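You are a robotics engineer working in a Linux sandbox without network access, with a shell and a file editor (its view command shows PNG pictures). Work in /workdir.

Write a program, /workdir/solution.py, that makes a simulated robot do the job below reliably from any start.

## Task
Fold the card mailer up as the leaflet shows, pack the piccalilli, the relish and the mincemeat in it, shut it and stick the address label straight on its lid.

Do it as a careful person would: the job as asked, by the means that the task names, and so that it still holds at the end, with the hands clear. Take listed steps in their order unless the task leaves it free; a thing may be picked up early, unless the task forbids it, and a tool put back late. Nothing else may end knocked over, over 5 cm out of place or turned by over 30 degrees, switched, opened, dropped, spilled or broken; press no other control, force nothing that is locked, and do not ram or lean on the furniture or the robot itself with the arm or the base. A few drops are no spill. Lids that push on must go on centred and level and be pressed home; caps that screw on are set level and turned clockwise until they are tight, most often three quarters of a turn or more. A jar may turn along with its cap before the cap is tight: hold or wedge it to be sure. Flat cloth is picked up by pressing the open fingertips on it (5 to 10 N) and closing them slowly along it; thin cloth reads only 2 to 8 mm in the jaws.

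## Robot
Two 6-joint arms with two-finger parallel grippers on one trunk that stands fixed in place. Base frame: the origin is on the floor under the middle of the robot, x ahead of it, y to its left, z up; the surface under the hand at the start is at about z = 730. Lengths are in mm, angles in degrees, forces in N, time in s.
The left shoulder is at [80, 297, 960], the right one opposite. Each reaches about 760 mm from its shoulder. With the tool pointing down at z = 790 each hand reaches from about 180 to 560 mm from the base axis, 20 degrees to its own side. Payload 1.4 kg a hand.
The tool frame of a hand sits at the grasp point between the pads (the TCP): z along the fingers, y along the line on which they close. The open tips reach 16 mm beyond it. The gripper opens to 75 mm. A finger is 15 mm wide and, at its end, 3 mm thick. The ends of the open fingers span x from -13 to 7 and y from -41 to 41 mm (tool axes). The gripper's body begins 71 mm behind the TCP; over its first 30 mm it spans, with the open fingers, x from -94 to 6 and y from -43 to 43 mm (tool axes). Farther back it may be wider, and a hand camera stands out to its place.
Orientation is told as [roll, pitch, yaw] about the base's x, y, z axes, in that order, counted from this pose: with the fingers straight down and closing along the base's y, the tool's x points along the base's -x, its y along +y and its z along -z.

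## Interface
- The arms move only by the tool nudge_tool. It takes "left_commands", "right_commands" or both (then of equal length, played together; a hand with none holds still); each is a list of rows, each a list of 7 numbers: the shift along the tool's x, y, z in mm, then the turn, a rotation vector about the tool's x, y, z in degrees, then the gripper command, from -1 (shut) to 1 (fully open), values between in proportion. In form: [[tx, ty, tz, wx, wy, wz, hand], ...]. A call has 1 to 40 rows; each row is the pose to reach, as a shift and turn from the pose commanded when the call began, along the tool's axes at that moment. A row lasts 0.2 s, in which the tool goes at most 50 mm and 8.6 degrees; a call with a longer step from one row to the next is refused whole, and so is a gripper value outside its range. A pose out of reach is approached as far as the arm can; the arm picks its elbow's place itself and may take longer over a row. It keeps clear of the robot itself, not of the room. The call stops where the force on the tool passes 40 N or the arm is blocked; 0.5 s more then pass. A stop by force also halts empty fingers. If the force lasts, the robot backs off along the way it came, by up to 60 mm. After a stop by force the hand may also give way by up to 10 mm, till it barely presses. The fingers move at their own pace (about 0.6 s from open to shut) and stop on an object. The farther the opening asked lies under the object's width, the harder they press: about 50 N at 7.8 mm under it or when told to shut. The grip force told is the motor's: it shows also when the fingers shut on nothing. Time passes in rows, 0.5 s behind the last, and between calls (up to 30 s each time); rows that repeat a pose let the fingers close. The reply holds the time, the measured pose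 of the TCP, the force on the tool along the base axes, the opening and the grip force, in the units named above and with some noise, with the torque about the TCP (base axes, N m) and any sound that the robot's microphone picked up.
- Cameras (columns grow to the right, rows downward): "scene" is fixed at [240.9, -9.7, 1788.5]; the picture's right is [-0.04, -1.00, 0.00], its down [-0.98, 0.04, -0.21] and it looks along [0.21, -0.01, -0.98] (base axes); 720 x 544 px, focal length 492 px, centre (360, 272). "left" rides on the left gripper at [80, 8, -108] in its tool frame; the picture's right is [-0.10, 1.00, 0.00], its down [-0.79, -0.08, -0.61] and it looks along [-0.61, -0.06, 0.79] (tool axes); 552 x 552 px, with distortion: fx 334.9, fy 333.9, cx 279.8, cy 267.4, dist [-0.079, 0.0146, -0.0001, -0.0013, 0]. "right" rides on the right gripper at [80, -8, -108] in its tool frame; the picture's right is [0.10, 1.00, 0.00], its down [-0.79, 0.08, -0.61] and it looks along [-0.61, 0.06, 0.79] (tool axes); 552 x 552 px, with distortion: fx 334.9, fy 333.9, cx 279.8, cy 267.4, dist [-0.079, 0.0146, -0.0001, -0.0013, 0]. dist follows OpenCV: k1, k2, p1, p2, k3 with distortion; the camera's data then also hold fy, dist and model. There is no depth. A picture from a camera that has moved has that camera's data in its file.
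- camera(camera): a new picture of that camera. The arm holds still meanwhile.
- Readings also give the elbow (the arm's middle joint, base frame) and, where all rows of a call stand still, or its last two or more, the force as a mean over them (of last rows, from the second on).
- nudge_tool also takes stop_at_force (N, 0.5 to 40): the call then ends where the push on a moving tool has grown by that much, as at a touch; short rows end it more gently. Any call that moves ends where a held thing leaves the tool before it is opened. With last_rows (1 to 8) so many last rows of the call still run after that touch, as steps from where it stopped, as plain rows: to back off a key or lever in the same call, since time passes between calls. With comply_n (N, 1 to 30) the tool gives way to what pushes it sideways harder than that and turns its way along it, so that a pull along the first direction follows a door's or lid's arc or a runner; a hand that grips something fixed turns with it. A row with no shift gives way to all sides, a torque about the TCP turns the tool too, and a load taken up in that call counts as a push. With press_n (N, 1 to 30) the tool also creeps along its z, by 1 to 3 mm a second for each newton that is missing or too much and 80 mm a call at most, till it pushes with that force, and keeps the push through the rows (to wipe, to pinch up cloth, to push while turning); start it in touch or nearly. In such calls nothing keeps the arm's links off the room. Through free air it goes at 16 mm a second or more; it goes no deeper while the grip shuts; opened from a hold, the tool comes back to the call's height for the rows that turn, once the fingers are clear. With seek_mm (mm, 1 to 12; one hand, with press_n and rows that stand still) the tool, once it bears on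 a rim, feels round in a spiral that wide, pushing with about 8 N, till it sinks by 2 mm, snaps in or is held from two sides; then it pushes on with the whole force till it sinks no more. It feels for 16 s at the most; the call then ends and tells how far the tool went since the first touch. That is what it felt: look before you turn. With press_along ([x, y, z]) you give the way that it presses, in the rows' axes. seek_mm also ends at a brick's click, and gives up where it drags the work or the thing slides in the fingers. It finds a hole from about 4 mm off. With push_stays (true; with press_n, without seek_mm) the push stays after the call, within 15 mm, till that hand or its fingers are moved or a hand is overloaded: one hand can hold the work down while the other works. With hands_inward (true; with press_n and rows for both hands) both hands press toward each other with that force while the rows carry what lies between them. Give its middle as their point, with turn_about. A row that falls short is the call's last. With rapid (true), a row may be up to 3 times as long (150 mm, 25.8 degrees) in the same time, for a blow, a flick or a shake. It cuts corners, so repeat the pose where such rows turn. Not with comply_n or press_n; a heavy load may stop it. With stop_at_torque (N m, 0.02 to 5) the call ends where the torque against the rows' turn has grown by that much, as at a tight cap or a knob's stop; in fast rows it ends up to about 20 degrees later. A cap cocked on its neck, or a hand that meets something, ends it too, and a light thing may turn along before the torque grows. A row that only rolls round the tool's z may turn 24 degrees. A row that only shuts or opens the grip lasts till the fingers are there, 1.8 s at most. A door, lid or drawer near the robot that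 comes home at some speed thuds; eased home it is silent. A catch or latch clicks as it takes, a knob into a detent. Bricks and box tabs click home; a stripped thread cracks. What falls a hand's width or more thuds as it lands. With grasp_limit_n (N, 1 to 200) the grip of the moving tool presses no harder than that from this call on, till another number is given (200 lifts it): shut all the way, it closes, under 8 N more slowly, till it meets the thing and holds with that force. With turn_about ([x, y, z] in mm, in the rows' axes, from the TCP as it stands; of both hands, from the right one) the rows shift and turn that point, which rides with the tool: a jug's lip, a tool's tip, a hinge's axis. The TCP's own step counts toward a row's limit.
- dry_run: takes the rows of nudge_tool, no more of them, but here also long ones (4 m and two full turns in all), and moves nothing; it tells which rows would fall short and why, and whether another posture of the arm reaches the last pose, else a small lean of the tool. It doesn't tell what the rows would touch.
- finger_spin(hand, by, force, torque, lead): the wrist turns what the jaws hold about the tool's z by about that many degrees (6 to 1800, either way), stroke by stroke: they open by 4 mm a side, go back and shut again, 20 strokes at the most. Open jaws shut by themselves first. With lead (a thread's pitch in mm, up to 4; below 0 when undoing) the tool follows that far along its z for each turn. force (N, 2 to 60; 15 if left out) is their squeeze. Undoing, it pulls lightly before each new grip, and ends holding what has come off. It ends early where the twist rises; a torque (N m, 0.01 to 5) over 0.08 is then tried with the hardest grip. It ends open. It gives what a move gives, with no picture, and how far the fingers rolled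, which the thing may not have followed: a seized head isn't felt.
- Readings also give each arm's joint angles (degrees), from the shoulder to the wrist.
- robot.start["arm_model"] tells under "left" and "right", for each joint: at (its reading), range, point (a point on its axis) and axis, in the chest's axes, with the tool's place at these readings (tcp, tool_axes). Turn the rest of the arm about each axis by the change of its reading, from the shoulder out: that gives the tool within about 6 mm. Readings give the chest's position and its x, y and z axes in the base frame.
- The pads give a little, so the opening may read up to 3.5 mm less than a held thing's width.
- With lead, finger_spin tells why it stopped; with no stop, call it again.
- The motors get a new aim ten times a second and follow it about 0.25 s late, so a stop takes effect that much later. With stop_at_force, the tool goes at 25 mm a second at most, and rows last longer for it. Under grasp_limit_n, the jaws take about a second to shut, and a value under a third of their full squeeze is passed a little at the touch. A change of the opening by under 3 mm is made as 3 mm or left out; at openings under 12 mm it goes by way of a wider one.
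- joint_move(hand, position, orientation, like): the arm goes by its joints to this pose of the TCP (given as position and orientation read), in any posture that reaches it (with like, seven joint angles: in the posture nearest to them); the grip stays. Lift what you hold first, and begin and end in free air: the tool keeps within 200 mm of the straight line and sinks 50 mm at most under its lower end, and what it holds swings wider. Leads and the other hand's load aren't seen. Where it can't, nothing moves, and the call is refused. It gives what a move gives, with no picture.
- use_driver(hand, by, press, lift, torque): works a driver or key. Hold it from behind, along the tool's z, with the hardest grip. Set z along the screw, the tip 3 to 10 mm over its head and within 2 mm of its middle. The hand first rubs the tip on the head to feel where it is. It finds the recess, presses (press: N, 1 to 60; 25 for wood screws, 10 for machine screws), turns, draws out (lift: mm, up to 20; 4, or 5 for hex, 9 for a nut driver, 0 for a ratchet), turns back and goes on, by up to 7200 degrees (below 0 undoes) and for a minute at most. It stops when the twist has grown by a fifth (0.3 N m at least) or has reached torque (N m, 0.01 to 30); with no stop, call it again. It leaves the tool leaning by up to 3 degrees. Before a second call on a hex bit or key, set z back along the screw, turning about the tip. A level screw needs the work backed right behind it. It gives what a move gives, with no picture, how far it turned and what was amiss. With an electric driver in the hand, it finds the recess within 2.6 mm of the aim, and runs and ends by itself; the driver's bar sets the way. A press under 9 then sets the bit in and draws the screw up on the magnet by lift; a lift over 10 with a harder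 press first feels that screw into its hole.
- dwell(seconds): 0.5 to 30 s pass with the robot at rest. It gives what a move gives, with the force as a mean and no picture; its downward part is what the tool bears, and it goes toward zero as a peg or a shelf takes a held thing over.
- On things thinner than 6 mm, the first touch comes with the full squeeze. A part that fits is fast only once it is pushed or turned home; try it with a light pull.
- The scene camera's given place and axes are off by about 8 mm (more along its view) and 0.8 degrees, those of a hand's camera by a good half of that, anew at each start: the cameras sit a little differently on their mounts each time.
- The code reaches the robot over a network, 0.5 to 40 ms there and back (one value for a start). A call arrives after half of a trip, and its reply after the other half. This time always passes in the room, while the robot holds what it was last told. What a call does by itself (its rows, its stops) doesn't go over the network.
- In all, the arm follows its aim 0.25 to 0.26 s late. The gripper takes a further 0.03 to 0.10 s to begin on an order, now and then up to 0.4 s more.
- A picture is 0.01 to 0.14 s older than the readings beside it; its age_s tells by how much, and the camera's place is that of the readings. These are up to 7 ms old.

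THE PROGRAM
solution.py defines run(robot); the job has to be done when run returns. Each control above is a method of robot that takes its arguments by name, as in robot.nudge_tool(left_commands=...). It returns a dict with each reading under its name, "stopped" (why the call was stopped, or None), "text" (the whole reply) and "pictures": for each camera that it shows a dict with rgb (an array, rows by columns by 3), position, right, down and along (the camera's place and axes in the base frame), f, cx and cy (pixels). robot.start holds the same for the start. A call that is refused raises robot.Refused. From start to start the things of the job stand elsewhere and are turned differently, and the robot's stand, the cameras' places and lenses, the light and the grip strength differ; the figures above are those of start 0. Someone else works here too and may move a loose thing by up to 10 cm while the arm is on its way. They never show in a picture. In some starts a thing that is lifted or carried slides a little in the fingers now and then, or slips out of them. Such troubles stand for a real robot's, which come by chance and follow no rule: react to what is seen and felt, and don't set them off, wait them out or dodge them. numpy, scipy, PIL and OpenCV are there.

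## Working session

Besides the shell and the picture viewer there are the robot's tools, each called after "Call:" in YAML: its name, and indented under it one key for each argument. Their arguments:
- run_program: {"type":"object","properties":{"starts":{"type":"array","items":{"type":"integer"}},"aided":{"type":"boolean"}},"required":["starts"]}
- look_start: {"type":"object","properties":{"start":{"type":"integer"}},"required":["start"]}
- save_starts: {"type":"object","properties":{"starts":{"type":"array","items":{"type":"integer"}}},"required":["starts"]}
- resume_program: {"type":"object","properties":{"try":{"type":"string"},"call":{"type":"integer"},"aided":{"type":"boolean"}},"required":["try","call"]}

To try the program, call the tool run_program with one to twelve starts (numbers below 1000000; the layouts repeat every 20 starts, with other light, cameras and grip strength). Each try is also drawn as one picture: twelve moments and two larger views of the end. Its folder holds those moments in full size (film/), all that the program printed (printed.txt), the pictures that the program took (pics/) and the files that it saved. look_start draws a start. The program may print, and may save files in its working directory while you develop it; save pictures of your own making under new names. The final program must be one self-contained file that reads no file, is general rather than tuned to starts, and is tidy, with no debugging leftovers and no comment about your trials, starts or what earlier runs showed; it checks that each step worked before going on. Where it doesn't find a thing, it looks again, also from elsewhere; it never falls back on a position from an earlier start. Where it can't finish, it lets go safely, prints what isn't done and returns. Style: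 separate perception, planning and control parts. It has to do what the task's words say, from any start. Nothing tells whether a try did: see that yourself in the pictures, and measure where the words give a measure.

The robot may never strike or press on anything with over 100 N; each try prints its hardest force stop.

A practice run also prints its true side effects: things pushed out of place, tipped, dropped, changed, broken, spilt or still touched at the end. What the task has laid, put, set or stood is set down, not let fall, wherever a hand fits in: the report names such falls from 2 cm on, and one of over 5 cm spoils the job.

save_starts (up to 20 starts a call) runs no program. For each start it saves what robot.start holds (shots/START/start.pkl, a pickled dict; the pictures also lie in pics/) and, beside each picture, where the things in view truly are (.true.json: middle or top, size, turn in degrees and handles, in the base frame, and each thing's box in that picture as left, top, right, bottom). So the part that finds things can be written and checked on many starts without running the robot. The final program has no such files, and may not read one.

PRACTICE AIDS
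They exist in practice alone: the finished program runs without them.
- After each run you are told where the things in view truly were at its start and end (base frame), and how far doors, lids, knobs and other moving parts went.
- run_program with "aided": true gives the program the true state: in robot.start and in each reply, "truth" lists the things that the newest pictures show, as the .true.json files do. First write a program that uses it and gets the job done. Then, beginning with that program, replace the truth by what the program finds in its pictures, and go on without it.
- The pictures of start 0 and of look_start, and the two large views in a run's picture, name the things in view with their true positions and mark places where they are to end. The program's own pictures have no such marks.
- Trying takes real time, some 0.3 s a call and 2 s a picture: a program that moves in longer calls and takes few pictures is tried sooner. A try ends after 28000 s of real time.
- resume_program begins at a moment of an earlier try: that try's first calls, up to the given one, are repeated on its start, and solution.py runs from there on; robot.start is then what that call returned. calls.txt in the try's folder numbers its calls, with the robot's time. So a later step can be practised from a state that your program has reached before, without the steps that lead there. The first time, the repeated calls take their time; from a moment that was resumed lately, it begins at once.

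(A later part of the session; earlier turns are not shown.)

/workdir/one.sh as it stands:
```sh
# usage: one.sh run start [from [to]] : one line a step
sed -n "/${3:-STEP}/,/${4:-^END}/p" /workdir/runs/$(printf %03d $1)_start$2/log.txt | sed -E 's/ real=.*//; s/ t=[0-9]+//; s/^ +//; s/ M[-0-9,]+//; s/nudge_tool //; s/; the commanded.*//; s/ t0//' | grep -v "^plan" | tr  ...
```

```bash
cd /workdir; sh one.sh 91 78 "STEP fold the right wall" | sed -E 's/ l[bf]e=[0-9]+//g'
```

```text
 fold the right wall #386|took l -48,62,21 m 3,2,2 F 0,-1,-2 w2 bw=84 fw=89 lid=2|carry l -49,62,20 m 3,2,1 F 0,-1,-2 w2 bw=83 fw=90|carry l -48,62,21 m 3,2,2 F 0,-1,-6 w2 rbe=80 rin=70 row=50 rwt=37|roll r -19,-105,35 m -1,5,5 F 0,1,-1 w75 bw=81 rbe=85 row=70|roll r -24,-93,23 m -6,2,-3 F 0,1,1 w75 rbe=89 row=88|roll r -16,-96,17 m 2,-1,0 F 0,3,0 w52 rbe=87 row=79|roll r -17,-91,8 m 1,4,-1 F 0,1,-24 w44 bw=83 rbe=88 rin=85 row=84 rwt=49|roll r -28,-95,6 m -9,0,-6 F 0,0,1 w54 rbe=87 rin=81 row=76 rwt=40|roll r -19,-99,10 m -1,-3,0 F 0,0,1 w54 y-89 rbe=83 rin=77 row=61 rwt=34|roll r -18,-93,13 m 0,2,6 F 2,0,-7 w46 bw=85 rbe=107 rin=122 row=71 rwt=-6|roll r -17,-84,15 m 1,11,10 F 2,-1,-8 w46 bw=92 fw=89 rbe=132 rin=124 row=81 rwt=-8|PRINT Could not fold the right wall: the flap is caught between the fingers.|SEE #412 y-93 bw=85 fw=85 lid=2 rfe=90 rin=73 row=52 rwt=5 | err 1,0,0 rwt~39 rin~39|
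 fold the right wall #412|took l -49,60,20 m 3,-1,1 F 0,0,0 w2 y-93 bw=84 fw=90|carry l -51,62,20 m 0,2,1 F 0,0,-1 w2 y-91 bw=83|carry l -50,61,20 m 1,1,1 F 0,0,-5 w2 y-90 rbe=81 rin=73 row=51 rwt=6|roll r -22,-105,33 m -1,4,3 F 0,1,-1 w75 bw=81 rbe=85 row=69|roll r -24,-91,26 m -3,2,0 F 1,3,0 w75 rbe=90 row=90|roll r -18,-93,17 m 3,1,0 F 0,3,0 w52 rbe=88 rin=80 row=85 rwt=14|roll r -19,-89,8 m 1,5,-1 F 0,0,-24 w44 bw=83 rin=100 row=84 rwt=34|roll r -33,-94,7 m -12,0,-5 F 1,1,0 w54 rbe=87 rin=98 row=76 rwt=22|roll r -24,-97,7 m -3,-3,-3 F 0,-1,3 w54 y-89 bw=85 rbe=84 rin=92 row=59 rwt=17|roll r -21,-95,10 m -1,-1,3 F 1,0,-5 w46 rbe=96 rin=118 row=68|roll r -20,-86,12 m 0,8,7 F 2,-1,-7 w46 bw=90 rbe=120 row=79 rwt=-2|PRINT Could not fold the right wall: the flap is caught between the fingers.|SEE #438 y-93 bw=85 fw=85 lid=2 rfe=90 rin=74 row=52 rwt=5 | err 0,0,0 rwt~38 rin~39|
 fold the right wall #438|HALT|END #438|
```

```bash
cd /workdir && ls && wc -l src/*.py && diff src_088/d_plan.py src/d_plan.py
```

```text
__pycache__
all.sh
build.py
col.py
dev.py
dev_solution.py
ed.py
fj.py
fm.py
lagck.py
last.sh
lay.py
lg.sh
lib.py
ob.py
one.sh
pics
runs
sh.py
shots
solution.py
src
src_080
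src_088
st.sh
start0
sw.py
t.py
t2.py
tab.py
tab2.py
v
x.py
   321 src/a_geom.py
   267 src/b_see.py
   222 src/b_see2.py
   160 src/b_see3.py
   260 src/c_ctl.py
   701 src/d_plan.py
   857 src/e_job.py
  2788 total
356a357,364
> def clear_of_jars(place, jars, side):
>     """This place of the mailer, moved away from the jars that would hinder a hand at one side of it."""
>     spots = [apply(inverse(place), jar[:3, 3]) for jar in jars]
>     nearest = min([side * y for x, y, _ in spots if abs(x + 20) < 130 and side * y > 0], default=999)
>     return shifted(place, -side * np.clip(320 - nearest, 0, 120) * Y)
> 
> 
> NEAREST_X = 327.0
471,473c479,480
< def lid_touch(mailer, finger, depth, force=2.0, short=(0, 0)):
<     """An open finger's pad under the right edge of the lid, where the tuck flap begins."""
<     point, normal = mailer.on_face("tuck flap", 214, -74.7 - short[0])
---
> def edge_touch(mailer, point, normal, finger, depth, force):
>     """A touch with an open finger's pad, which reaches in from the right."""
475c482
<     return Touch(point - short[1] * normal, normal, mailer, force * normal, 60.0, finger, depth,
---
>     return Touch(point, normal, mailer, force * normal, 60.0, finger, depth,
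478a486,504
> def lid_touch(mailer, finger, depth, force=2.0, short=(0, 0)):
>     """A touch under the right edge of the lid, where the tuck flap begins."""
>     point, normal = mailer.on_face("tuck flap", 214, -74.7 - short[0])
>     return edge_touch(mailer, point - short[1] * normal, normal, finger, depth, force)
> 
> 
> def opening_stroke(mailer, finger):
>     """A finger goes under the tuck flap of the half-shut lid and swings it back."""
>     shapes = [mailer.bent({"lid": angle}) for angle in np.linspace(mailer.angles["lid"] + 6, -65, 8)]
>     return [edge_touch(shape, shape.point("tuck flap", 228, -74.7, 0), shape.direction("tuck flap", -Z), finger, 20, min(i, 2))
>             for i, shape in enumerate(shapes)]
> 
> 
> def is_tucked(mailer):
>     """Whether the tuck flap's edge is inside the tray."""
>     x, _, z = apply(inverse(mailer.place), mailer.point("tuck flap", 249, 0, 0))
>     return -54 < x < 0 and z < 53
> 
> 
539,542d564
< def open_ears(mailer, side):
<     return [end for end in ("front", "back") if mailer.angles[f"{side} {end} ear"] < 60]
< 
< 
577,579c599,601
< ROLL_BENT_SIDE = ((146, 34, 52, 75, 0, 0, 52, 107), (128, 36, 52, 75, 0, 0, 52, 107), (110, 35, 52, 75, 2, 0, 70, 107),
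<                   (95, 34, 48, 75, 4, 0, 90, 107), (95, 32, 34, 60, 4, 0, 90, 107), (95, 28, 24, 46, 3, 1, 90, 110),
<                   (95, 17, 20, 44, 1, 2, 90, 122))
---
> ROLL_BENT_SIDE = ((146, 34, 52, 75, 0, 0, 52, 107), (128, 33, 52, 75, 0, 0, 52, 107), (110, 30, 52, 75, 2, 0, 70, 107),
>                   (95, 26, 52, 75, 4, 0, 90, 107), (95, 17, 56, 52, 5, 1, 90, 115), (95, 9, 56, 42, 5, 26, 90, 140),
>                   (95, 12, 44, 54, 3, 1, 90, 125), (96, 10, 27, 53, 1, 2.5, 90, 125))
649c671
< CURLING = ((0, 66, 10, 232), (22, 84, 22, 236), (35, 97, 30, 240), (45, 105, 36, 242), (54, 108, 36, 240), (65, 107, 36, 237))
---
> CURLING = ((0, 66, 10, 232), (22, 84, 22, 236), (35, 99, 30, 240), (45, 109, 36, 242), (54, 114, 36, 240), (65, 111, 36, 237))
669c691
<     touches = [bending(step("tuck flap", finger, *values)) for values in (start, *CURLING)]
---
>     touches = [bending(step("tuck flap", finger, *values)) for values in (start, *CURLING) if not is_tucked(mailer)]
678a701
> LABEL_SLIDE = flat_pose(4, 3, 1.8, 0)
```

```bash
cd /workdir && cat src/e_job.py
```

```text
# ======================================================================
# The job
# ======================================================================

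class Bench:
    """What is known of the things on the table, and the looks and moves that all steps share."""

    def __init__(self, robot):
        self.rig = Rig(robot)
        self.left, self.right = self.rig.left, self.rig.right
        self.mailer = self.board = self.feeder = self.label = self.grip_offset = self.carried = None
        self.jars, self.idle, self.tries = {}, {self.left, self.right}, Counter()

    # ------------------------------------------------------------------ looking

    def park(self, *arms):
        self.rig.play({arm: by_joints(arm, arm.wanted, park_pose(arm)) for arm in arms})

    def spot_blank(self):
        """Roughly where the flat blank lies, by the fixed camera or else by those of the hands."""
        def search(view):
            return find_blank(view, CARD_Z, (370, -50), 280, np.arange(-30, 30.1, 2))

        found = [search(self.rig.look_at_scene())]
        for arm in (self.left, self.right):
            if max(score for _, score in found) < 0.35:
                self.rig.travel(arm, viewpoint(vec(400, -50, CARD_Z), 420, -60 * arm.side, 55))
                found.append(search(self.rig.look(arm)))
                self.park(arm)
        blank, score = max(found, key=lambda f: f[1])
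        trace_note("blank", [f[1] for f in found])
        if score < 0.15:
            raise Trouble("the flat mailer is nowhere to be seen")
        return blank

    def sight_blank(self, arm, blank):
        """Takes pictures of the blank from many sides for the hand's calibration."""
        views, arm.cal.sightings = [], []
        for tool in survey_poses(arm, blank):
            self.rig.travel(arm, tool)
            views.append(self.rig.look(arm))
            arm.cal.add(views[-1], arm.q, arm.lead, blank)
        ends = [finger_tip(views, arm.cal.given_mount, end) for end in Calibration.FINGER_ENDS]
        if all(end is not None for end in ends):
            arm.cal.ends = (views[0], np.array(ends))
        self.park(arm)

    def survey(self):
        """Finds the blank, and learns from it where the hands and their cameras truly are."""
        arms = (self.left, self.right)
        self.park(*arms)
        for _ in range(3):
            blank = self.spot_blank()
            for arm in arms:
                self.sight_blank(arm, blank)
            blank = calibrate([arm.cal for arm in arms], blank)
            for arm in arms:
                arm.wanted = arm.pose
            trace_note("agreeing", [arm.cal.agreeing(blank) for arm in arms])
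            if all(arm.cal.agreeing(blank) >= 9 for arm in arms):
                self.mailer = Mailer(blank)
                return
        raise Trouble("the pictures of the flat mailer do not agree")

    def look_down(self, arm, aim, distance, headings=range(-90, 91, 15)):
        self.go(arm, view_from_above(arm, aim, distance, self.room(), headings), 75)
        self.idle.add(arm)
        return self.rig.look(arm)

    def look_round(self, spots):
        return [self.look_down(self.nearer_arm(spot), spot, 400) for spot in spots]

    def look_everywhere(self):
        return self.look_round(apply(self.board.frame, [(x, y, 0) for y in (-400, -180, 400, 200, 0) for x in (-120, 150)]))

    def explore(self):
        """Finds the board, the label and the jars."""
        views = self.look_round([self.mailer.point("base", x, y, 0) for y in (-320, 320) for x in (0, 190)])
        self.board = find_board(views, self.mailer.place)
        if not (self.see_label(views) or self.see_label(self.look_everywhere())):
            raise Trouble("the label is nowhere to be seen")
        for name in JARS:
            self.see_jar(views, name)
        for name in set(JARS) - set(self.jars):
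            self.locate(name)

    def see_label(self, views):
        label = find_label(views, FEEDER_Z)
        if label is not None:
            self.label, self.feeder = label, Block(label, (-8, 113), (-60, 58), (BOARD_Z - FEEDER_Z, 0))
        return label is not None

    def see_jar(self, views, name, fallen=False, worst=np.inf, beyond=0.0):
        """Notes where a jar is, and whether it is packed there, if the pictures show it well enough and beyond this
        distance from where it was; returns the misfit."""
        jar, misfit = find_jar(views, name, self.board, self.feeder, self.mailer, fallen)
        if misfit < worst and not (beyond and np.linalg.norm((jar - self.jars[name])[:3, 3]) < beyond):
            within = inverse(self.mailer.place) @ jar
            contents = {other: spot for other, spot in self.mailer.contents.items() if other != name}
            self.jars[name] = jar
            if all(is_locked(self.mailer, side) for side in SIDES) and well_packed(name, within):
                contents[name] = within[:2, 3]
                del self.jars[name]
            self.mailer = self.mailer.filled(contents)
        return misfit

    def locate(self, name):
        """Looks for a jar where it was last seen, else everywhere; and from two more sides if it does not stand plainly."""
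        def close_look(*headings):
            place = apply(self.jars[name], JAR_GRIP)
            return self.look_down(self.nearer_arm(place), place, 300, *headings)

        views = [close_look()] if name in self.jars else []
        misfit = self.see_jar(views, name)
        if misfit == np.inf and self.see_jar(self.look_everywhere(), name) == np.inf:
            raise Trouble(f"the {name} is nowhere to be seen")
        if misfit > 8 and name in self.jars:
            self.see_jar(views + [close_look(range(-120, -29, 15)), close_look(range(15, 121, 15))], name, fallen=True)

    def watch(self, arms):
        """Pictures of the mailer from these hands."""
        goals = {arm: watch_pose(arm, self.mailer) for arm in arms}
        for arm in sorted(goals, key=lambda arm: -self.elbow_room(arm, goals[arm])):
            if np.linalg.norm(untwist(inverse(arm.wanted) @ goals[arm])) > 25:
                self.go(arm, goals[arm], 75)
            self.idle.add(arm)
        return [self.rig.look(arm) for arm in arms]

    def observe(self, expected=None, arms=None):
        """Sees how the mailer lies, and whether its creases have the angles expected."""
        before, self.mailer = self.mailer, self.mailer.bent(expected or {})
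        for _ in range(3):
            views = self.watch(arms or (self.left, self.right))
            if self.see_mailer(views, before):
                break
        else:
            raise Trouble("the mailer cannot be made out")
        for name in list(self.jars):
            self.see_jar(views, name, worst=5, beyond=50)

    def see_mailer(self, views, before):
        fit = MailerFit(views, self.board)
        found = fit.find([self.mailer, before.moved(self.mailer.place)])
        plain = fit.agreement(found) > 0.6
        trace_fit(fit.agreement(found))
        self.mailer = found if plain else self.mailer.moved(found.place)
        return plain

    # ------------------------------------------------------------------ moving and holding

    def things(self):
        """Points on the loose jars, the label's feeder and the leaflet behind the board."""
        points = [apply(jar, JAR_POINTS) for jar in self.jars.values()] + [np.zeros((0, 3))]
        if self.board is not None:
            foot = self.board.frame @ pose(turn(Y, 30), (self.board.half[0] + 26) * X)
            points.append(Block(foot, (0, 10), (-230, 230), (0, 290)).edges(20))
        if self.feeder is not None:
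            points.append(self.feeder.edges(12))
        return np.vstack(points)

    def room(self):
        return Room([self.mailer], self.things())

    def nearer_arm(self, point):
        return self.left if point[1] > -60 else self.right

    def stance(self, arm):
        return Stance(arm, arm.straining(arm.wanted, arm.push), arm.opening)

    def elbow_room(self, arm, *tools):
        return arms_margin(arm, np.array(tools), 75.0, self.stance(self.rig.other(arm))).min()

    def make_room(self, arm, *tools):
        """Stows the other arm if it stands idle in the way."""
        if self.rig.other(arm) in self.idle and self.elbow_room(arm, *tools) < 12:
            self.stow(self.rig.other(arm))

    def go(self, arm, goal, width, load=0.0):
        """Moves a hand through free air; a load is the radius of what it holds."""
        self.idle.discard(arm)
        self.make_room(arm, goal)
        for _ in range(3):
            path = plan_route(arm, goal, width, self.room(), self.stance(self.rig.other(arm)), load)
            arm.opening, arm.trim = arm.opening if load else width, np.zeros(6)
            if self.rig.play({arm: path}, rest=1) or np.linalg.norm(untwist(inverse(arm.wanted) @ goal)) < 12:
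                arm.unsure |= np.linalg.norm(arm.lag / arm.FRICTION) > 5.5
                return
            self.rig.move(arm, shifted(arm.wanted, vec(12, 8 * arm.side, 12)))
        raise Trouble(f"the {arm.hand} hand is held up on its way")

    def stow(self, arm):
        self.go(arm, park_pose(arm), arm.opening)
        self.idle.add(arm)

    def stroke(self, arm, touches, turns=ANY_WAY, **ways):
        return Stroke(arm, touches, turns, self.things(), **ways)

    def plan_hold(self, strokes, holds):
        """The pose of the hand that holds the mailer down, and the poses of the other hand's strokes beside it."""
        holder = self.rig.other(strokes[0].arm)
        holder.tip = fingertip(0, 0)
        room = Room([touch.mailer for stroke in strokes for touch in stroke.touches], self.things())
        best = (np.inf, None, None)
        for hold, cost in holding_poses(holder, holds, room):
            if cost < best[0]:
                stance = Stance(holder, holder.straining(hold, -holds.force * Z), holds.width)
                paths, costs = zip(*(stroke.best(stance) for stroke in strokes))
                best = min(best, (cost + sum(costs), hold, paths), key=lambda plan: plan[0])
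        if best[1] is None:
            raise Trouble("there is no room for both hands at the mailer")
        trace_plan(holder, best[0], [best[1]], *best[2])
        return best[1:]

    def hold(self, arm, tool, force, width=0.0):
        arm.tip = fingertip(0, 0)
        self.go(arm, shifted(tool, 22 * Z), width)
        self.rig.drive(arm, [shifted(tool, 4 * Z), tool, tool], [0 * Z, -Z, -force * Z])
        trace(self, arm, "hold")

    def let_go(self, arm, away=25 * Z):
        arm.trim = np.zeros(6)
        self.rig.drive(arm, [arm.wanted, shifted(arm.wanted, away)], [0 * Z, 0 * Z], rest=0)

    def reach(self, arm, touches, tools, step=12.0):
        """Moves a finger through these touches."""
        arm.tip, arm.opening = fingertip(touches[-1].width, touches[-1].finger, touches[-1].depth), touches[-1].width
        self.rig.drive(arm, tools, [t.push for t in touches], step)

    def sweep(self, arm, touches, tools, step=9.0):
        """Pushes a panel through these touches, as hard as it takes to keep to the way."""
        for touch, tool in zip(touches, tools):
            self.reach(arm, [touch], [tool], step)
            trace(self, arm, " s")
            if np.linalg.norm(arm.miss) > 2:
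                arm.insist()

    def set_crease(self, arm, seconds):
        """Holds a fold for a while, so that it springs back less."""
        self.rig.drive(arm, [arm.wanted], [arm.push])
        self.rig.note(self.rig.robot.dwell(seconds=seconds))
        trace(self, arm, "set")

    def back_off(self, arm, tools, step=18.0):
        """Leaves the work through these poses, shunning the platform; upward, if that way is barred."""
        arm.trim = np.zeros(6)
        tools = [shifted(tool, max(24 - platform_gap(tool, arm.opening), 0) * X) for tool in tools]
        if not self.rig.drive(arm, tools, np.zeros((len(tools), 3)), step, rest=0):
            self.rig.move(arm, shifted(arm.wanted, vec(10, 0, max(tools[-1][2, 3] - arm.wanted[2, 3], 10))))

    def release(self, arm, width, back):
        """Opens the fingers, wider than what they hold in any case, and draws them back."""
        self.rig.grip(arm, min(max(width, round(arm.width) + 14), 75), rows=1, grasp_limit_n=200)
        self.back_off(arm, [drawn_back(arm.wanted, back / 2), drawn_back(arm.wanted, back)])

    # ------------------------------------------------------------------ moving the mailer

    def push_blank(self):
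        """Pushes the flat blank away by its front edge, with the open fingertips lightly on the board."""
        mailer = self.mailer
        arm, by = self.nearer_arm(mailer.place[:3, 3]), (NEAREST_X + 10 - mailer.place[0, 3]) * X
        arm.tip = vec(-8, 0, 16)
        tools = np.array([mailer.place @ pose(axes, vec(-114, 0, -THICK) - axes @ arm.tip)
                          for axes in postures([0], range(0, 51, 5), [180])])
        tool = tools[(strain(arm, tools, 70.0, self.room()) + 0.1 * lean_of(tools[:, :3, :3])).argmin()]
        trace_plan(arm, strain(arm, tools, 70.0, self.room()).min(), [tool])
        self.go(arm, shifted(tool, vec(8, 0, 18)), 70)
        self.rig.drive(arm, [shifted(tool, 8 * Z), tool, shifted(tool, by + 10 * X)], [0 * Z, -3 * Z, 2 * X - 3 * Z], 6, rest=3)
        trace(self, arm, "pushed")
        self.let_go(arm, vec(-8, 0, 3))
        self.let_go(arm)
        self.mailer = mailer.moved(shifted(mailer.place, by))
        self.observe()

    def take_wall(self, arm, tool):
        """Grips a wall; the front wall comes upright thereby."""
        mailer = self.mailer
        arm.tip = fingertip(0, 0)
        astride = shifted(tool, mailer.direction("base", -X) * 24 * math.cos(math.radians(mailer.angles["front wall"])))
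        self.go(arm, drawn_back(astride, 55), 28 if mailer.contents else 56)
        self.rig.drive(arm, [astride], [0 * Z])
        self.rig.move(arm, tool, width=20, step=4)
        self.rig.grip(arm, 0, grasp_limit_n=32)
        along = unit(np.cross(Z, tool[:3, 1]))
        self.mailer, self.grip_offset = mailer.bent({"front wall": 90}), along * (arm.miss @ along)
        trace(self, arm, "took")

    def drift(self, holder):
        """How far the mailer has gone from its place with the hand that grips it."""
        return (holder.miss - self.grip_offset) * (1, 1, 0)

    def carry(self, arm, place, force=0.0):
        """Moves the mailer, which this hand holds, to a place."""
        tool = place @ inverse(self.mailer.place) @ arm.wanted
        self.make_room(arm, tool)
        self.rig.drive(arm, [tool], [-force * Z], step=8, swing=2)
        self.mailer = self.mailer.moved(place)
        trace(self, arm, "carry")

    def grips(self, arm, there, walls, force):
        """Ways of holding the mailer by a wall at a new place, priced for taking it where it is."""
        holds = by_walls(there, arm.hand, walls, force)
        here = self.mailer.place @ inverse(there.place) @ holds.tools
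< truncated lines 305-560 >
...ond).argmin()
        trace_plan(arm, first[best] + second[best], [picks[best], places[best]])
        return picks[best], places[best], first[best] + second[best]

    def take_jar(self, arm, name, pick):
        """Grips a jar and lifts it a little; returns by how much it sits off the grasp point, in the tool's axes."""
        rig, planned = self.rig, self.jars[name]
        arm.tip = 0 * Z
        self.go(arm, drawn_back(pick, 65), 64)
        rig.settle(arm, 2)
        standing, view = planned[2, 2] > 0.7 and planned[2, 3] < CARD_Z + 20, rig.look(arm)
        lost = standing and self.see_jar([view], name, worst=25) == np.inf
        moved = apply(self.jars.get(name, planned), JAR_GRIP) - apply(planned, JAR_GRIP)
        sight = unit(planned[:3, 3] - view.pose[:3, 3])
        off = (moved - sight * (moved @ sight)) * (1, 1, 0)
        if lost or np.linalg.norm(moved) > 22 or np.linalg.norm(off) > 14:
            raise Trouble(f"the {name} is no longer where it was")
        pick = shifted(pick, off)
        rig.creep(arm, [drawn_back(pick, 40), drawn_back(pick, 18), pick])
        rig.grip(arm, 0, grasp_limit_n=30)
        trace(self, arm, "gripped")
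        off = -arm.miss @ pick[:3, :3] * (1, 0, 1)
        self.carried = (arm, pick)
        self.jars.pop(name, None)
        rig.move(arm, shifted(pick, (BOARD_Z + 18 - min(planned[2, 3], BOARD_Z)) * Z), step=8)
        self.check_held(arm, name)
        return off

    def check_held(self, arm, name):
        if arm.width < 30:
            self.carried, self.jars[name] = None, pose(None, (*self.rig.last_stop(arm)[:2], BOARD_Z))
            raise Trouble(f"the {name} is not in the hand")

    def set_jar_down(self, arm, place):
        self.rig.drive(arm, [place], [-3 * Z], 8, rest=3)
        trace(self, arm, "set")
        self.rig.grip(arm, 52, grasp_limit_n=200)
        self.carried = None
        self.back_off(arm, [shifted(place, 40 * Z), drawn_back(shifted(place, 40 * Z), 30)])

    def move_aside(self, name):
        self.locate(name)
        arm = self.nearer_arm(self.jars[name][:3, 3])
        goal = free_spot(arm, self.jars[name], self.board, self.places(), self.things())
        pick, place, cost = self.jar_moves(arm, name, goal)
        if not np.isfinite(cost):
            raise Trouble(f"the {name} is out of reach")
        place = place @ pose(None, -self.take_jar(arm, name, pick))
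        self.go(arm, shifted(place, 16 * Z), 42, 33)
        self.check_held(arm, name)
        self.set_jar_down(arm, place)
        self.jars[name] = goal
        self.idle.add(arm)
        self.see_jar([self.rig.look(arm)], name)

    def pack(self, name):
        self.locate(name)
        if name not in self.jars:
            return
        rig, arm, mailer = self.rig, self.nearer_arm(self.jars[name][:3, 3]), self.mailer
        goal = mailer.place @ pose(None, (*JAR_SLOTS[name], 0))
        pick, place, cost = self.jar_moves(arm, name, goal)
        if cost > 60 or over_edge(self.board, self.jars[name][:3, 3]):
            return self.move_aside(name)
        self.make_room(arm, place, shifted(place, 68 * Z))
        place = place @ pose(None, -self.take_jar(arm, name, pick))
        beside = shifted(place, mailer.direction("base", Y) * (arm.side * 140 - JAR_SLOTS[name][1]))
        if abs(apply(inverse(mailer.place), arm.at)[1]) > 200:
            self.go(arm, shifted(beside, 24 * Z), 42, 33)
            self.check_held(arm, name)
            rig.move(arm, shifted(beside, 66 * Z), shifted(place, 66 * Z))
        else:
            self.go(arm, shifted(place, 66 * Z), 42, 33)
        rig.settle(arm)
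        self.check_held(arm, name)
        rig.creep(arm, [shifted(place, height * Z) for height in (56, 45, 28, 12)])
        self.check_held(arm, name)
        self.set_jar_down(arm, place)
        self.jars[name], view = goal, rig.look(arm)
        for each in [name, *mailer.contents]:
            self.see_jar([view], each, worst=12)
        self.observe()

    # ------------------------------------------------------------------ shutting

    def twist(self, arm, tools):
        """Grips a flap, folds it through these poses, and lets it go half way back."""
        rig = self.rig
        arm.tip = fingertip(0, 0)
        self.go(arm, drawn_back(tools[0], 45), 48)
        rig.move(arm, tools[0], step=12)
        rig.settle(arm, 2)
        rig.grip(arm, 0)
        trace(self, arm, "gripped")
        rig.drive(arm, tools[1:], np.zeros((len(tools) - 1, 3)), rest=4)
        trace(self, arm, "twisted")
        self.back_off(arm, tools[-2:1:-1])
        self.release(arm, 30, 45)
        trace(self, arm, "off")

    def fold_wing(self, side):
        arm, name = self.rig.arms[side], side + " lid wing"
        holder = self.rig.other(arm)
        there = self.mailer.moved(packing_place(self.board, -20) if side == "left" else SHUTTING_PLACE)
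        strokes = [self.stroke(arm, *wing_plough(there, side), upright=0, turning=6)]
        if there.angles[name] < 40:
            shapes = [there.bent({name: angle}) for angle in np.linspace(max(there.angles[name], 16), 114, 6)]
            strokes.append(Twist(arm, name, there, shapes, self.things()))
        paths = self.bring(holder, there, strokes, ["front", "side"], 14)
        self.carry(holder, there.place, 14)
        self.observe(arms=[arm])
        tools, *twisting = [[self.mailer.frames["lid"] @ inverse(there.frames["lid"]) @ tool for tool in path] for path in paths]
        if twisting:
            self.twist(arm, *twisting)
            self.mailer = self.mailer.bent({name: 58})
        self.go(arm, drawn_back(tools[0], 15), 36)
        self.sweep(arm, strokes[0].touches, tools)
        self.rig.move(arm, shifted(tools[-1], self.mailer.direction("lid", -4 * Z)), width=22, rest=4)
        self.set_crease(arm, 3)
        self.rig.move(arm, shifted(arm.wanted, self.mailer.direction("lid", 15 * Z)), width=70, step=5, rest=1)
        self.release(arm, 70, 85)
        trace(self, arm, "off")
        self.put_down(holder)
        self.observe({name: 90})

    def fold_tuck(self):
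        arm, holder, mailer = self.right, self.left, self.mailer
        shapes = [mailer.bent({"lid": lid, "tuck flap": tuck})
                  for lid, tuck in np.linspace((mailer.angles["lid"], max(mailer.angles["tuck flap"], 16)), (-42, 108), 6)]
        hold, (tools,) = self.plan_hold([Twist(arm, "tuck flap", mailer, shapes, self.things())], by_rim(mailer, "left", 14))
        self.hold(holder, hold, 14)
        self.twist(arm, tools)
        self.let_go(holder)
        self.observe({"tuck flap": 57})

    def open_lid(self):
        """Swings a lid back that has not gone in."""
        arm, holder, touches = self.right, self.left, opening_stroke(self.mailer, -1)
        hold, (tools,) = self.plan_hold([self.stroke(arm, touches, turning=30)], by_rim(self.mailer, "left", 16))
        self.go(arm, drawn_back(tools[0], 50), 60)
        self.hold(holder, hold, 16)
        self.sweep(arm, touches, tools)
        self.set_crease(arm, 3)
        self.back_off(arm, tools[-2:-5:-1] + [drawn_back(tools[-4], 55)])
        self.let_go(holder)
        self.observe({"lid": -20})

    def shut(self):
        arm, holder, mailer = self.right, self.left, self.mailer
        stroke = self.stroke(arm, *shutting_stroke(mailer, -20, 1), turning=22)
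        hold, (tools,) = self.plan_hold([stroke], by_rim(mailer, "left", 16))
        touches, last = stroke.touches, -len(SHUTTING)
        self.go(arm, shifted(tools[0], 30 * Z), 36)
        self.hold(holder, hold, 16)
        self.reach(arm, touches[:1], tools[:1])
        self.rig.settle(arm, 2)
        self.sweep(arm, touches[1:last], tools[1:last])
        for touch, tool in zip(touches[last:], tools[last:]):
            self.reach(arm, [touch], [tool], 6)
            trace(self, arm, " down")
        self.rig.drive(arm, tools[-1:], [-14 * Z], rest=4)
        self.set_crease(arm, 5)
        self.let_go(arm)
        self.let_go(holder)
        self.observe({"lid": 90, "tuck flap": 90})

    # ------------------------------------------------------------------ the label

    def take_label(self):
        rig, arm = self.rig, self.right
        if not (self.see_label([self.look_down(arm, self.label[:3, 3], 230)]) or self.see_label(self.look_everywhere())):
            raise Trouble("the label is not on its feeder")
        grasp, back = shifted(self.label @ LABEL_GRASP, 4 * Z), self.label[:3, :3] @ -heading(LABEL_HEADING)
        arm.tip = fingertip(0, 0)
        self.go(arm, shifted(grasp, 50 * back), 44)
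        rig.settle(arm)
        rig.creep(arm, [shifted(grasp, far * back) for far in (30, 14, 0)])
        trace(self, arm, "at")
        rig.grip(arm, 0)
        rig.move(arm, shifted(grasp, vec(-5, 0, 45)), step=5)
        trace(self, arm, "got")

    def stick_label(self):
        """One hand lays the label on the lid; the other holds it there while the first draws out from under it."""
        rig, arm, helper, mailer = self.rig, self.right, self.left, self.mailer
        laid = mailer.place @ pose(None, LABEL_SPOT) @ inverse(LABEL_SLIDE) @ LABEL_GRASP
        axes = mailer.place[:3, :3] @ tool_axes(-70, 25, -70)
        presses = [pose(axes, apply(mailer.place, LABEL_SPOT + (x, y, 2)) - axes @ fingertip(0, 0))
                   for x, y in ((18, 25), (0, 0), (-18, -28), (18, -28), (-18, 28))]
        self.take_label()
        self.go(arm, shifted(laid, 50 * Z), 0, 40)
        rig.settle(arm)
        self.see_held_label(self.watch([helper]))
        rig.move(arm, shifted(laid, 5 * Z), step=4)
        rig.grip(arm, 8)
        self.hold(helper, presses[0], 8)
        rig.move(arm, shifted(arm.wanted, mailer.direction("base", 6 * Z - 40 * heading(30))), step=3)
        self.stow(arm)
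        for tool in presses[1:]:
            rig.drive(helper, [helper.wanted, shifted(helper.wanted, 10 * Z), shifted(tool, 10 * Z), tool, tool],
                      [0 * Z] * 4 + [-10 * Z], rest=3)
        self.let_go(helper)
        self.observe()
        top = mailer.point("base", *LABEL_SPOT)
        label = find_label(self.watch([helper]) + [self.look_down(arm, top, 260)], top[2])
        if label is None:
            raise Trouble("the label is not on the lid")
        self.label = label
        trace_note("label", untwist(inverse(self.mailer.place) @ label).round(1))

    def see_held_label(self, views):
        if white_share(views[0], self.right.pose @ LABEL_IN_HAND, self.mailer) < 0.35:
            raise Trouble("the label is not in the hand")

    # ------------------------------------------------------------------ the order of the steps

    def steps(self):
        """What is still to be done, in its order: the name and the action of each step."""
        mailer, angle = self.mailer, self.mailer.angles
        rolls = {side: self.tries[f"fold the {side} wall"] for side in ("right", "left")}
        loose = [side for side in rolls if not is_locked(mailer, side)]
        flat, shut = angle["back wall"] < 25, angle["lid"] > 82
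        righted = self.tries["right the back wall"] > sum(rolls.values())
        place = work_place(self.board, mailer)
        steps = [(f"move the {name} aside", flat and in_the_way(jar[:3, 3], self.places()), self.move_aside, name)
                 for name, jar in self.jars.items()]
        steps += [("push the blank", angle["front wall"] < 6 and mailer.place[0, 3] < NEAREST_X, self.push_blank),
                  ("raise the front edge", angle["front wall"] < 6, self.raise_front_edge),
                  ("raise the lid", flat, self.raise_lid),
                  ("fold the front wall", angle["front wall"] < 62, self.fold_front_wall),
                  ("draw the blank", angle["back wall"] < 62 and astray(mailer.place, place), self.draw_blank),
                  ("fold the back wall", angle["back wall"] < 62, self.fold_back_wall)]
        steps += [(f"fold the {side} ears", self.open_ears(side), self.fold_ears, side) for side in loose]
        steps += [("right the back wall", angle["back wall"] < (76 if righted else 84), self.right_back_wall),
                  ("lean the lid back", len(loose) < 2 and abs(angle["lid"]) <= 15 and self.jars, self.lean_lid_back)]
        steps += [(f"fold the {side} wall", True, self.fold_side, side) for side in sorted(loose, key=rolls.get)]
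        steps += [("open the lid again", not shut and angle["lid"] > 15 and not is_tucked(mailer), self.open_lid)]
        steps += [(f"pack the {name}", name not in mailer.contents, self.pack, name) for name in JARS]
        steps += [(f"fold the {side} wing", not shut and angle[side + " lid wing"] < 80, self.fold_wing, side) for side in SIDES]
        steps += [("fold the tuck flap", not shut and angle["tuck flap"] < 44, self.fold_tuck),
                  ("shut the lid", not shut, self.shut),
                  ("stick the label on", np.linalg.norm((self.label - mailer.place)[:2, 3]) > 100, self.stick_label)]
        return [(name, partial(*action)) for name, needed, *action in steps if needed]

    def retreat(self):
        """Puts back a jar that is being carried, lets go of the card and takes both hands off it."""
        for arm in {self.left, self.right} - self.idle:
            try:
                if self.carried and self.carried[0] is arm:
                    pick = self.carried[1]
                    self.rig.move(arm, shifted(arm.wanted, 40 * Z), shifted(pick, 70 * Z), shifted(pick, 16 * Z))
                    self.set_jar_down(arm, pick)
                else:
                    self.back_off(arm, [arm.wanted])
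                    self.release(arm, 0, 45)
            except Trouble as trouble:
                print(f"Could not draw back: {trouble}.")

    def work(self):
        """Does the first step that is still to be done, and again, till none is left or one keeps failing."""
        unsure = False
        while self.steps():
            name, action = self.steps()[0]
            self.tries[name] += 1
            if self.tries[name] > 12:
                return
            try:
                if unsure:
                    unsure = False
                    self.observe()
                else:
                    trace_step(self, name)
                    action()
            except Trouble as trouble:
                print(f"Could not {name}: {trouble}.")
                self.retreat()
                unsure = True

    def withdraw(self):
        for arm in (self.left, self.right):
            try:
                self.stow(arm)
            except Trouble as trouble:
                print(f"Could not stow a hand: {trouble}.")


def run(robot):
    job = Job(robot)
    try:
        job.survey()
        job.explore()
    except Trouble as trouble:
        print(f"Nothing is done: {trouble}.")
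        return
    job.work()
    job.withdraw()
    left = [name for name, _ in job.steps()]
    print("Not done: " + "; ".join(left) + "." if left else "The mailer is folded, packed, shut and labelled.")
```

```bash
cd /workdir && sed -n 300,565p src/e_job.py
```

```text
    def grips(self, arm, there, walls, force):
        """Ways of holding the mailer by a wall at a new place, priced for taking it where it is."""
        holds = by_walls(there, arm.hand, walls, force)
        here = self.mailer.place @ inverse(there.place) @ holds.tools
        return holds._replace(prices=holds.prices + strain(arm, here, holds.width, Room([there.moved(self.mailer.place)], self.things())))

    def bring(self, holder, there, strokes, walls, force):
        """Takes the mailer by a wall to where these strokes are to be made; returns the poses for them."""
        hold, paths = self.plan_hold(strokes, self.grips(holder, there, walls, force))
        self.take_wall(holder, self.mailer.place @ inverse(there.place) @ hold)
        self.carry(holder, there.place)
        return paths

    def put_down(self, arm):
        """Lets go of a wall, once the hand no longer strains against it."""
        drift = self.drift(arm)
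        self.rig.move(arm, shifted(arm.wanted, drift))
        self.mailer = self.mailer.moved(shifted(self.mailer.place, drift))
        self.release(arm, 28, 55)

    def draw_blank(self):
        """Draws the blank by its front wall to where it suits the arms."""
        there = self.mailer.bent({"front wall": 90}).moved(work_place(self.board, self.mailer))
        arm = self.nearer_arm(self.mailer.place[:3, 3])
        for hold, cost in holding_poses(arm, self.grips(arm, there, ["front"], 0), Room([there], self.things()), 1):
            trace_plan(arm, cost, [hold])
            self.take_wall(arm, self.mailer.place @ inverse(there.place) @ hold)
            self.carry(arm, there.place)
            self.put_down(arm)
        self.observe()


class Job(Bench):
    """The steps of the job. Each ends with a look at what it has done."""

    # ------------------------------------------------------------------ folding the tray

    def raise_front_edge(self):
        """Pinches the flat front wall between its edge and the floor, and rolls the hand to lift the edge."""
        rig, arm, place = self.rig, self.right, self.mailer.place
        y = 35 if place[1, 3] < -70 else -35
        dip = 1.5 * ((self.tries["raise the front edge"] - 1) % 4)

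        def tool(roll, x, z):
            axes = turn(Y, roll - dip) @ tool_axes(90)
            return place @ pose(axes, vec(x, y, z) - axes @ arm.tip)

        arm.tip = fingertip(75, -1)
        self.make_room(arm, tool(26, -37, 0))
        self.go(arm, tool(-2.5, -33, 25), 75)
        rig.move(arm, tool(-2.5, -33, 7), step=8)
        rig.settle(arm)
        rig.drive(arm, [tool(-2.5, -33, 0), tool(-3, -33, 0)], [0 * Z, -14 * Z], step=3)
        arm.tip = fingertip(67, -1)
        rig.move(arm, tool(-3, -35, 0), width=67, push=-26 * Z)
        arm.tip = fingertip(65, -1)
        rig.move(arm, tool(-3, -37, 0), width=52, push=-26 * Z, grasp_limit_n=17, rest=5)
        trace(self, arm, "pinched")
        arm.tip = fingertip(arm.width, -1)
        rig.drive(arm, [tool(26, -37, 0)], [-26 * Z], swing=2)
        trace(self, arm, "rolled")
        rig.move(arm, tool(26, -35, 0), width=75, push=-14 * Z, grasp_limit_n=200)
        self.back_off(arm, [tool(26, -35, 0), tool(18, -35, 30)])
        self.observe({"front wall": 10})

    def raise_lid(self):
        """One hand presses the raised front edge down, which tips the lid up; the other goes under the lid."""
        arm, holder, mailer = self.right, self.left, self.mailer
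        low, high = (tipped(mailer, angle).bent({"front wall": angle}) for angle in (5, mailer.angles["front wall"]))
        touches = [lid_touch(low, -1, 10, 0, (28, 3)), lid_touch(low, -1, 12, 0, (0, 3))]
        touches += back_wall_stroke(mailer, -1, (15, 30, 48, 66, 88))
        hold, (tools,) = self.plan_hold([self.stroke(arm, touches, turning=30)],
                                        pressing(mailer, "base", (-15, 5, 25), (0, 25, 50), 24))
        press, _ = holding_poses(holder, pressing(high, "front wall", (-90,), (30,), 8), Room([high], self.things()), 1)[0]
        self.go(arm, shifted(tools[0], 12 * Z), 60)
        self.hold(holder, press, 8)
        self.reach(arm, touches[:2], tools[:2], 8)
        trace(self, arm, "under")
        self.let_go(holder)
        self.mailer = tipped(mailer, 5)
        self.hold(holder, hold, 24)
        self.mailer = mailer
        self.reach(arm, touches[2:], tools[2:])
        trace(self, arm, "raised")
        self.back_off(arm, tools[-2:2:-1] + [drawn_back(tools[3], 50)])
        self.let_go(holder)
        self.observe({"back wall": 45})

    def fold_front_wall(self):
        arm, holder, mailer = self.right, self.left, self.mailer
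        touches = front_wall_stroke(mailer, -42, 1, 141)
        turns = gripping(mailer.direction("base", X), -Z, range(-32, 33, 8), (-5, -9))
        hold, (tools,) = self.plan_hold([self.stroke(arm, touches, turns, upright=0.008, turning=10)],
                                        pressing(mailer, "base", (12, 20), (25, 40, 55), 28))
        self.go(arm, shifted(tools[0], 25 * Z), 70)
        self.hold(holder, hold, 28)
        self.reach(arm, touches[:1], tools[:1], 8)
        self.reach(arm, touches[1:2], tools[1:2], 6)
        self.reach(arm, touches[2:6], tools[2:6], 6)
        self.sweep(arm, touches[6:], tools[6:], 6)
        self.set_crease(arm, 10)
        self.back_off(arm, tools[-2:5:-1] + [shifted(tools[6], 40 * Z)])
        self.let_go(holder)
        self.observe({"front wall": 80})

    def fold_back_wall(self):
        arm, holder, mailer = self.right, self.left, self.mailer
        lifting = back_wall_stroke(mailer, -1, np.linspace(mailer.angles["back wall"] - 14, 125, 7))
        pushing = lid_push(mailer.bent({"back wall": 64}), (120, -62), 147)
        hold, (first, second) = self.plan_hold([self.stroke(arm, touches, turning=30) for touches in (lifting, pushing)],
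                                               pressing(mailer, "left outer wall", (-20, 0), (160, 180), 28))
        self.go(arm, drawn_back(first[0], 50), 60)
        self.hold(holder, hold, 28)
        self.reach(arm, lifting[:4], first[:4])
        self.sweep(arm, lifting[4:], first[4:], 12)
        self.set_crease(arm, 4)
        self.back_off(arm, first[-2:1:-1] + [drawn_back(first[2], 55)])
        trace(self, arm, "off")
        self.mailer = pushing[0].mailer
        self.go(arm, drawn_back(second[0], 40), 0)
        self.reach(arm, pushing[:1], second[:1])
        self.sweep(arm, pushing[1:-1], second[1:-1])
        arm.trim = np.zeros(6)
        self.reach(arm, [pushing[-1]._replace(push=8 * unit(pushing[-1].into - Z))], second[-1:])
        self.set_crease(arm, 6)
        self.back_off(arm, second[-2::-1] + [drawn_back(second[0], 40)])
        self.let_go(holder)
        self.observe({"back wall": 84})

    def open_ears(self, side):
        """The ears that stand out so far that the side wall would catch them; a back ear has to lie well in."""
        least = {"front": 60, "back": 83 if self.tries[f"fold the {side} ears"] < 4 else 60}
        flat = self.mailer.angles[side + " outer wall"] < 22
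        return [end for end in least if flat and self.mailer.angles[f"{side} {end} ear"] < least[end]]

    def fold_ears(self, side):
        arm = self.rig.arms[side]
        holder, mailer = self.rig.other(arm), self.mailer
        ends = self.open_ears(side)
        strokes = [ear_stroke(mailer, side, end, 155 if end == "back" else 150) for end in ends]
        holds = pressing(mailer, "base", (-20, 0, 20), holder.side * vec(0, 25, 50), 16)
        hold, paths = self.plan_hold([self.stroke(arm, touches) for touches in strokes], holds)
        self.hold(holder, hold, 16)
        for end, touches, tools in zip(ends, strokes, paths):
            self.go(arm, drawn_back(tools[0], 50), 44)
            self.reach(arm, touches[:1], tools[:1])
            self.reach(arm, touches[1:-2], tools[1:-2], 9)
            self.sweep(arm, touches[-2:], tools[-2:])
            self.set_crease(arm, 3)
            self.back_off(arm, tools[-2:-4:-1] + [drawn_back(tools[-3], 50)])
            trace(self, arm, "off")
            self.mailer = self.mailer.bent({f"{side} {end} ear": 88})
        self.let_go(holder)
        self.observe({f"{side} {end} ear": 85 for end in ends})

    def right_back_wall(self):
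        """Pushes the back wall upright, so that its ears lie low enough for the side walls to go over them."""
        arm, holder, touches = self.right, self.left, lid_push(self.mailer, (135, -55), 98)
        hold, (tools,) = self.plan_hold([self.stroke(arm, touches)], pressing(self.mailer, "base", (-22, -8), (20, 45), 12))
        self.hold(holder, hold, 12)
        self.go(arm, drawn_back(tools[0], 40), 0)
        self.reach(arm, touches[:1], tools[:1])
        self.sweep(arm, touches[1:], tools[1:])
        self.set_crease(arm, 10)
        self.back_off(arm, [tools[0], drawn_back(tools[0], 40)], 6)
        self.let_go(holder)
        self.observe({"back wall": 84})

    def side_strokes(self, side, mailer):
        arm = self.rig.arms[side]
        turns = gripping(mailer.direction("base", Y), -Z, range(-40, 41, 5), range(-56, 57, 4))
        steps = (ROLL_BENT_SIDE if roll_of(mailer, side) > 50 else ROLL_FLAT_SIDE) + CLOSE_SIDE
        return [self.stroke(arm, side_touches(mailer, side, -22, steps), turns, turning=22),
                self.stroke(arm, [wall_top_touch(mailer, side)])]

    def roll_side_wall(self, side, strokes, paths):
        """While the other hand holds the mailer, takes a side flap up, rolls it over the ears and presses it home."""
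        arm = self.rig.arms[side]
        rig, holder, mailer, clicks = self.rig, self.rig.other(arm), self.mailer, self.rig.clicks
        (rolling, (top,)), (tools, (press,)) = (stroke.touches for stroke in strokes), paths
        if mailer.angles[side + " outer wall"] < 22:
            self.carry(holder, heeled(mailer, side, 8.5).place)
        self.go(arm, drawn_back(tools[0], 55), rolling[0].width)
        self.reach(arm, rolling[:2], tools[:2])
        self.carry(holder, mailer.place, 4)
        drift = self.drift(holder)
        for touch, tool in zip(rolling[2:-1], tools[2:-1]):
            self.reach(arm, [touch], [shifted(tool, drift)], 8)
            trace(self, arm, " roll")
            if arm.width > touch.width + 8:
                raise Trouble("the flap is caught between the fingers")
            if np.linalg.norm(touch.push[:2]) > 1.5 - touch.push[2]:
                arm.insist()
            else:
                arm.trim = arm.trim / 2
        arm.tip = fingertip(0, 0)
        self.lock_side_wall(arm, tools[-1], rolling[-1].width, clicks)
        self.release(arm, 30, 65)
        trace(self, arm, "released")
        self.mailer, press = rolled(self.mailer, side, 90, 180), shifted(press, self.drift(holder))
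        self.go(arm, shifted(press, 12 * Z), top.width)
        rig.settle(arm)
        self.reach(arm, [top._replace(push=-2 * Z), top], [press] * 2, 6)
        trace(self, arm, "pressed")
        self.let_go(arm)

    def lock_side_wall(self, arm, tool, width, clicks):
        """Squeezes the rolled wall shut and strokes it downward, till its tab clicks into the floor."""
        rig = self.rig
        for _ in range(3):
            pinch = shifted(tool, self.drift(rig.other(arm)))
            rig.move(arm, pinch, width=0, rest=5, grasp_limit_n=200)
            trace(self, arm, "squeeze")
            rig.grip(arm, width)
            if rig.clicks == clicks:
                rig.drive(arm, [shifted(pinch, 20 * Z), pinch] * 2, [3 * Z, -4 * Z] * 2, 5, rest=2)
                trace(self, arm, "rub")
            if rig.clicks > clicks:
                break

    def fold_side(self, side):
        """Folds a side wall while the other hand holds the mailer by the front wall, or by the other side wall."""
        arm, holder = self.rig.arms[side], self.rig.arms[other_side(side)]
        mailer, last = self.mailer.bent({"front wall": 90}), is_locked(self.mailer, holder.hand)
        place = packing_place(self.board) if last else work_place(self.board, mailer)
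        there = mailer.moved(clear_of_jars(place, self.jars.values(), arm.side))
        strokes = self.side_strokes(side, there)
        self.roll_side_wall(side, strokes, self.bring(holder, there, strokes, ["side" if last else "front"], 6))
        if last:
            self.go(arm, watch_pose(arm, self.mailer.moved(place)), 75)
            self.idle.add(arm)
            self.carry(holder, place)
        self.put_down(holder)
        self.observe(side_angles(side, 90, 180))

    def lean_lid_back(self):
        arm, holder, touches = self.right, self.left, lid_back(self.mailer, -60)
        hold, (tools,) = self.plan_hold([self.stroke(arm, touches)], pressing(self.mailer, "base", (-22, -8), (20, 45), 12))
        self.hold(holder, hold, 12)
        self.go(arm, drawn_back(tools[0], 30), 0)
        self.sweep(arm, touches, tools)
        self.set_crease(arm, 2)
        self.back_off(arm, tools[-2:0:-1])
        self.let_go(holder)
        self.observe({"lid": -28})

    # ------------------------------------------------------------------ the jars

    def places(self):
        """Where the blank lies, and will lie while it is folded."""
        shapes = (self.mailer.bent(angles) for angles in ({}, {"back wall": 45}, {"front wall": 90, "back wall": 90}))
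        return [self.mailer.place] + [work_place(self.board, shape) for shape in shapes]

    def jar_moves(self, arm, name, goal):
        """The poses in which to take a jar and to set it down at a goal, and their cost."""
        jar = self.jars.pop(name)
        room = self.room()
        self.jars[name] = jar
        (picks, first), (places, second) = jar_grasps(arm, jar, 64, room), jar_grasps(arm, goal, 56, room)
        best = (first + second).argmin()
        trace_plan(arm, first[best] + second[best], [picks[best], places[best]])
        return picks[best], places[best], first[best] + second[best]

    def take_jar(self, arm, name, pick):
        """Grips a jar and lifts it a little; returns by how much it sits off the grasp point, in the tool's axes."""
```

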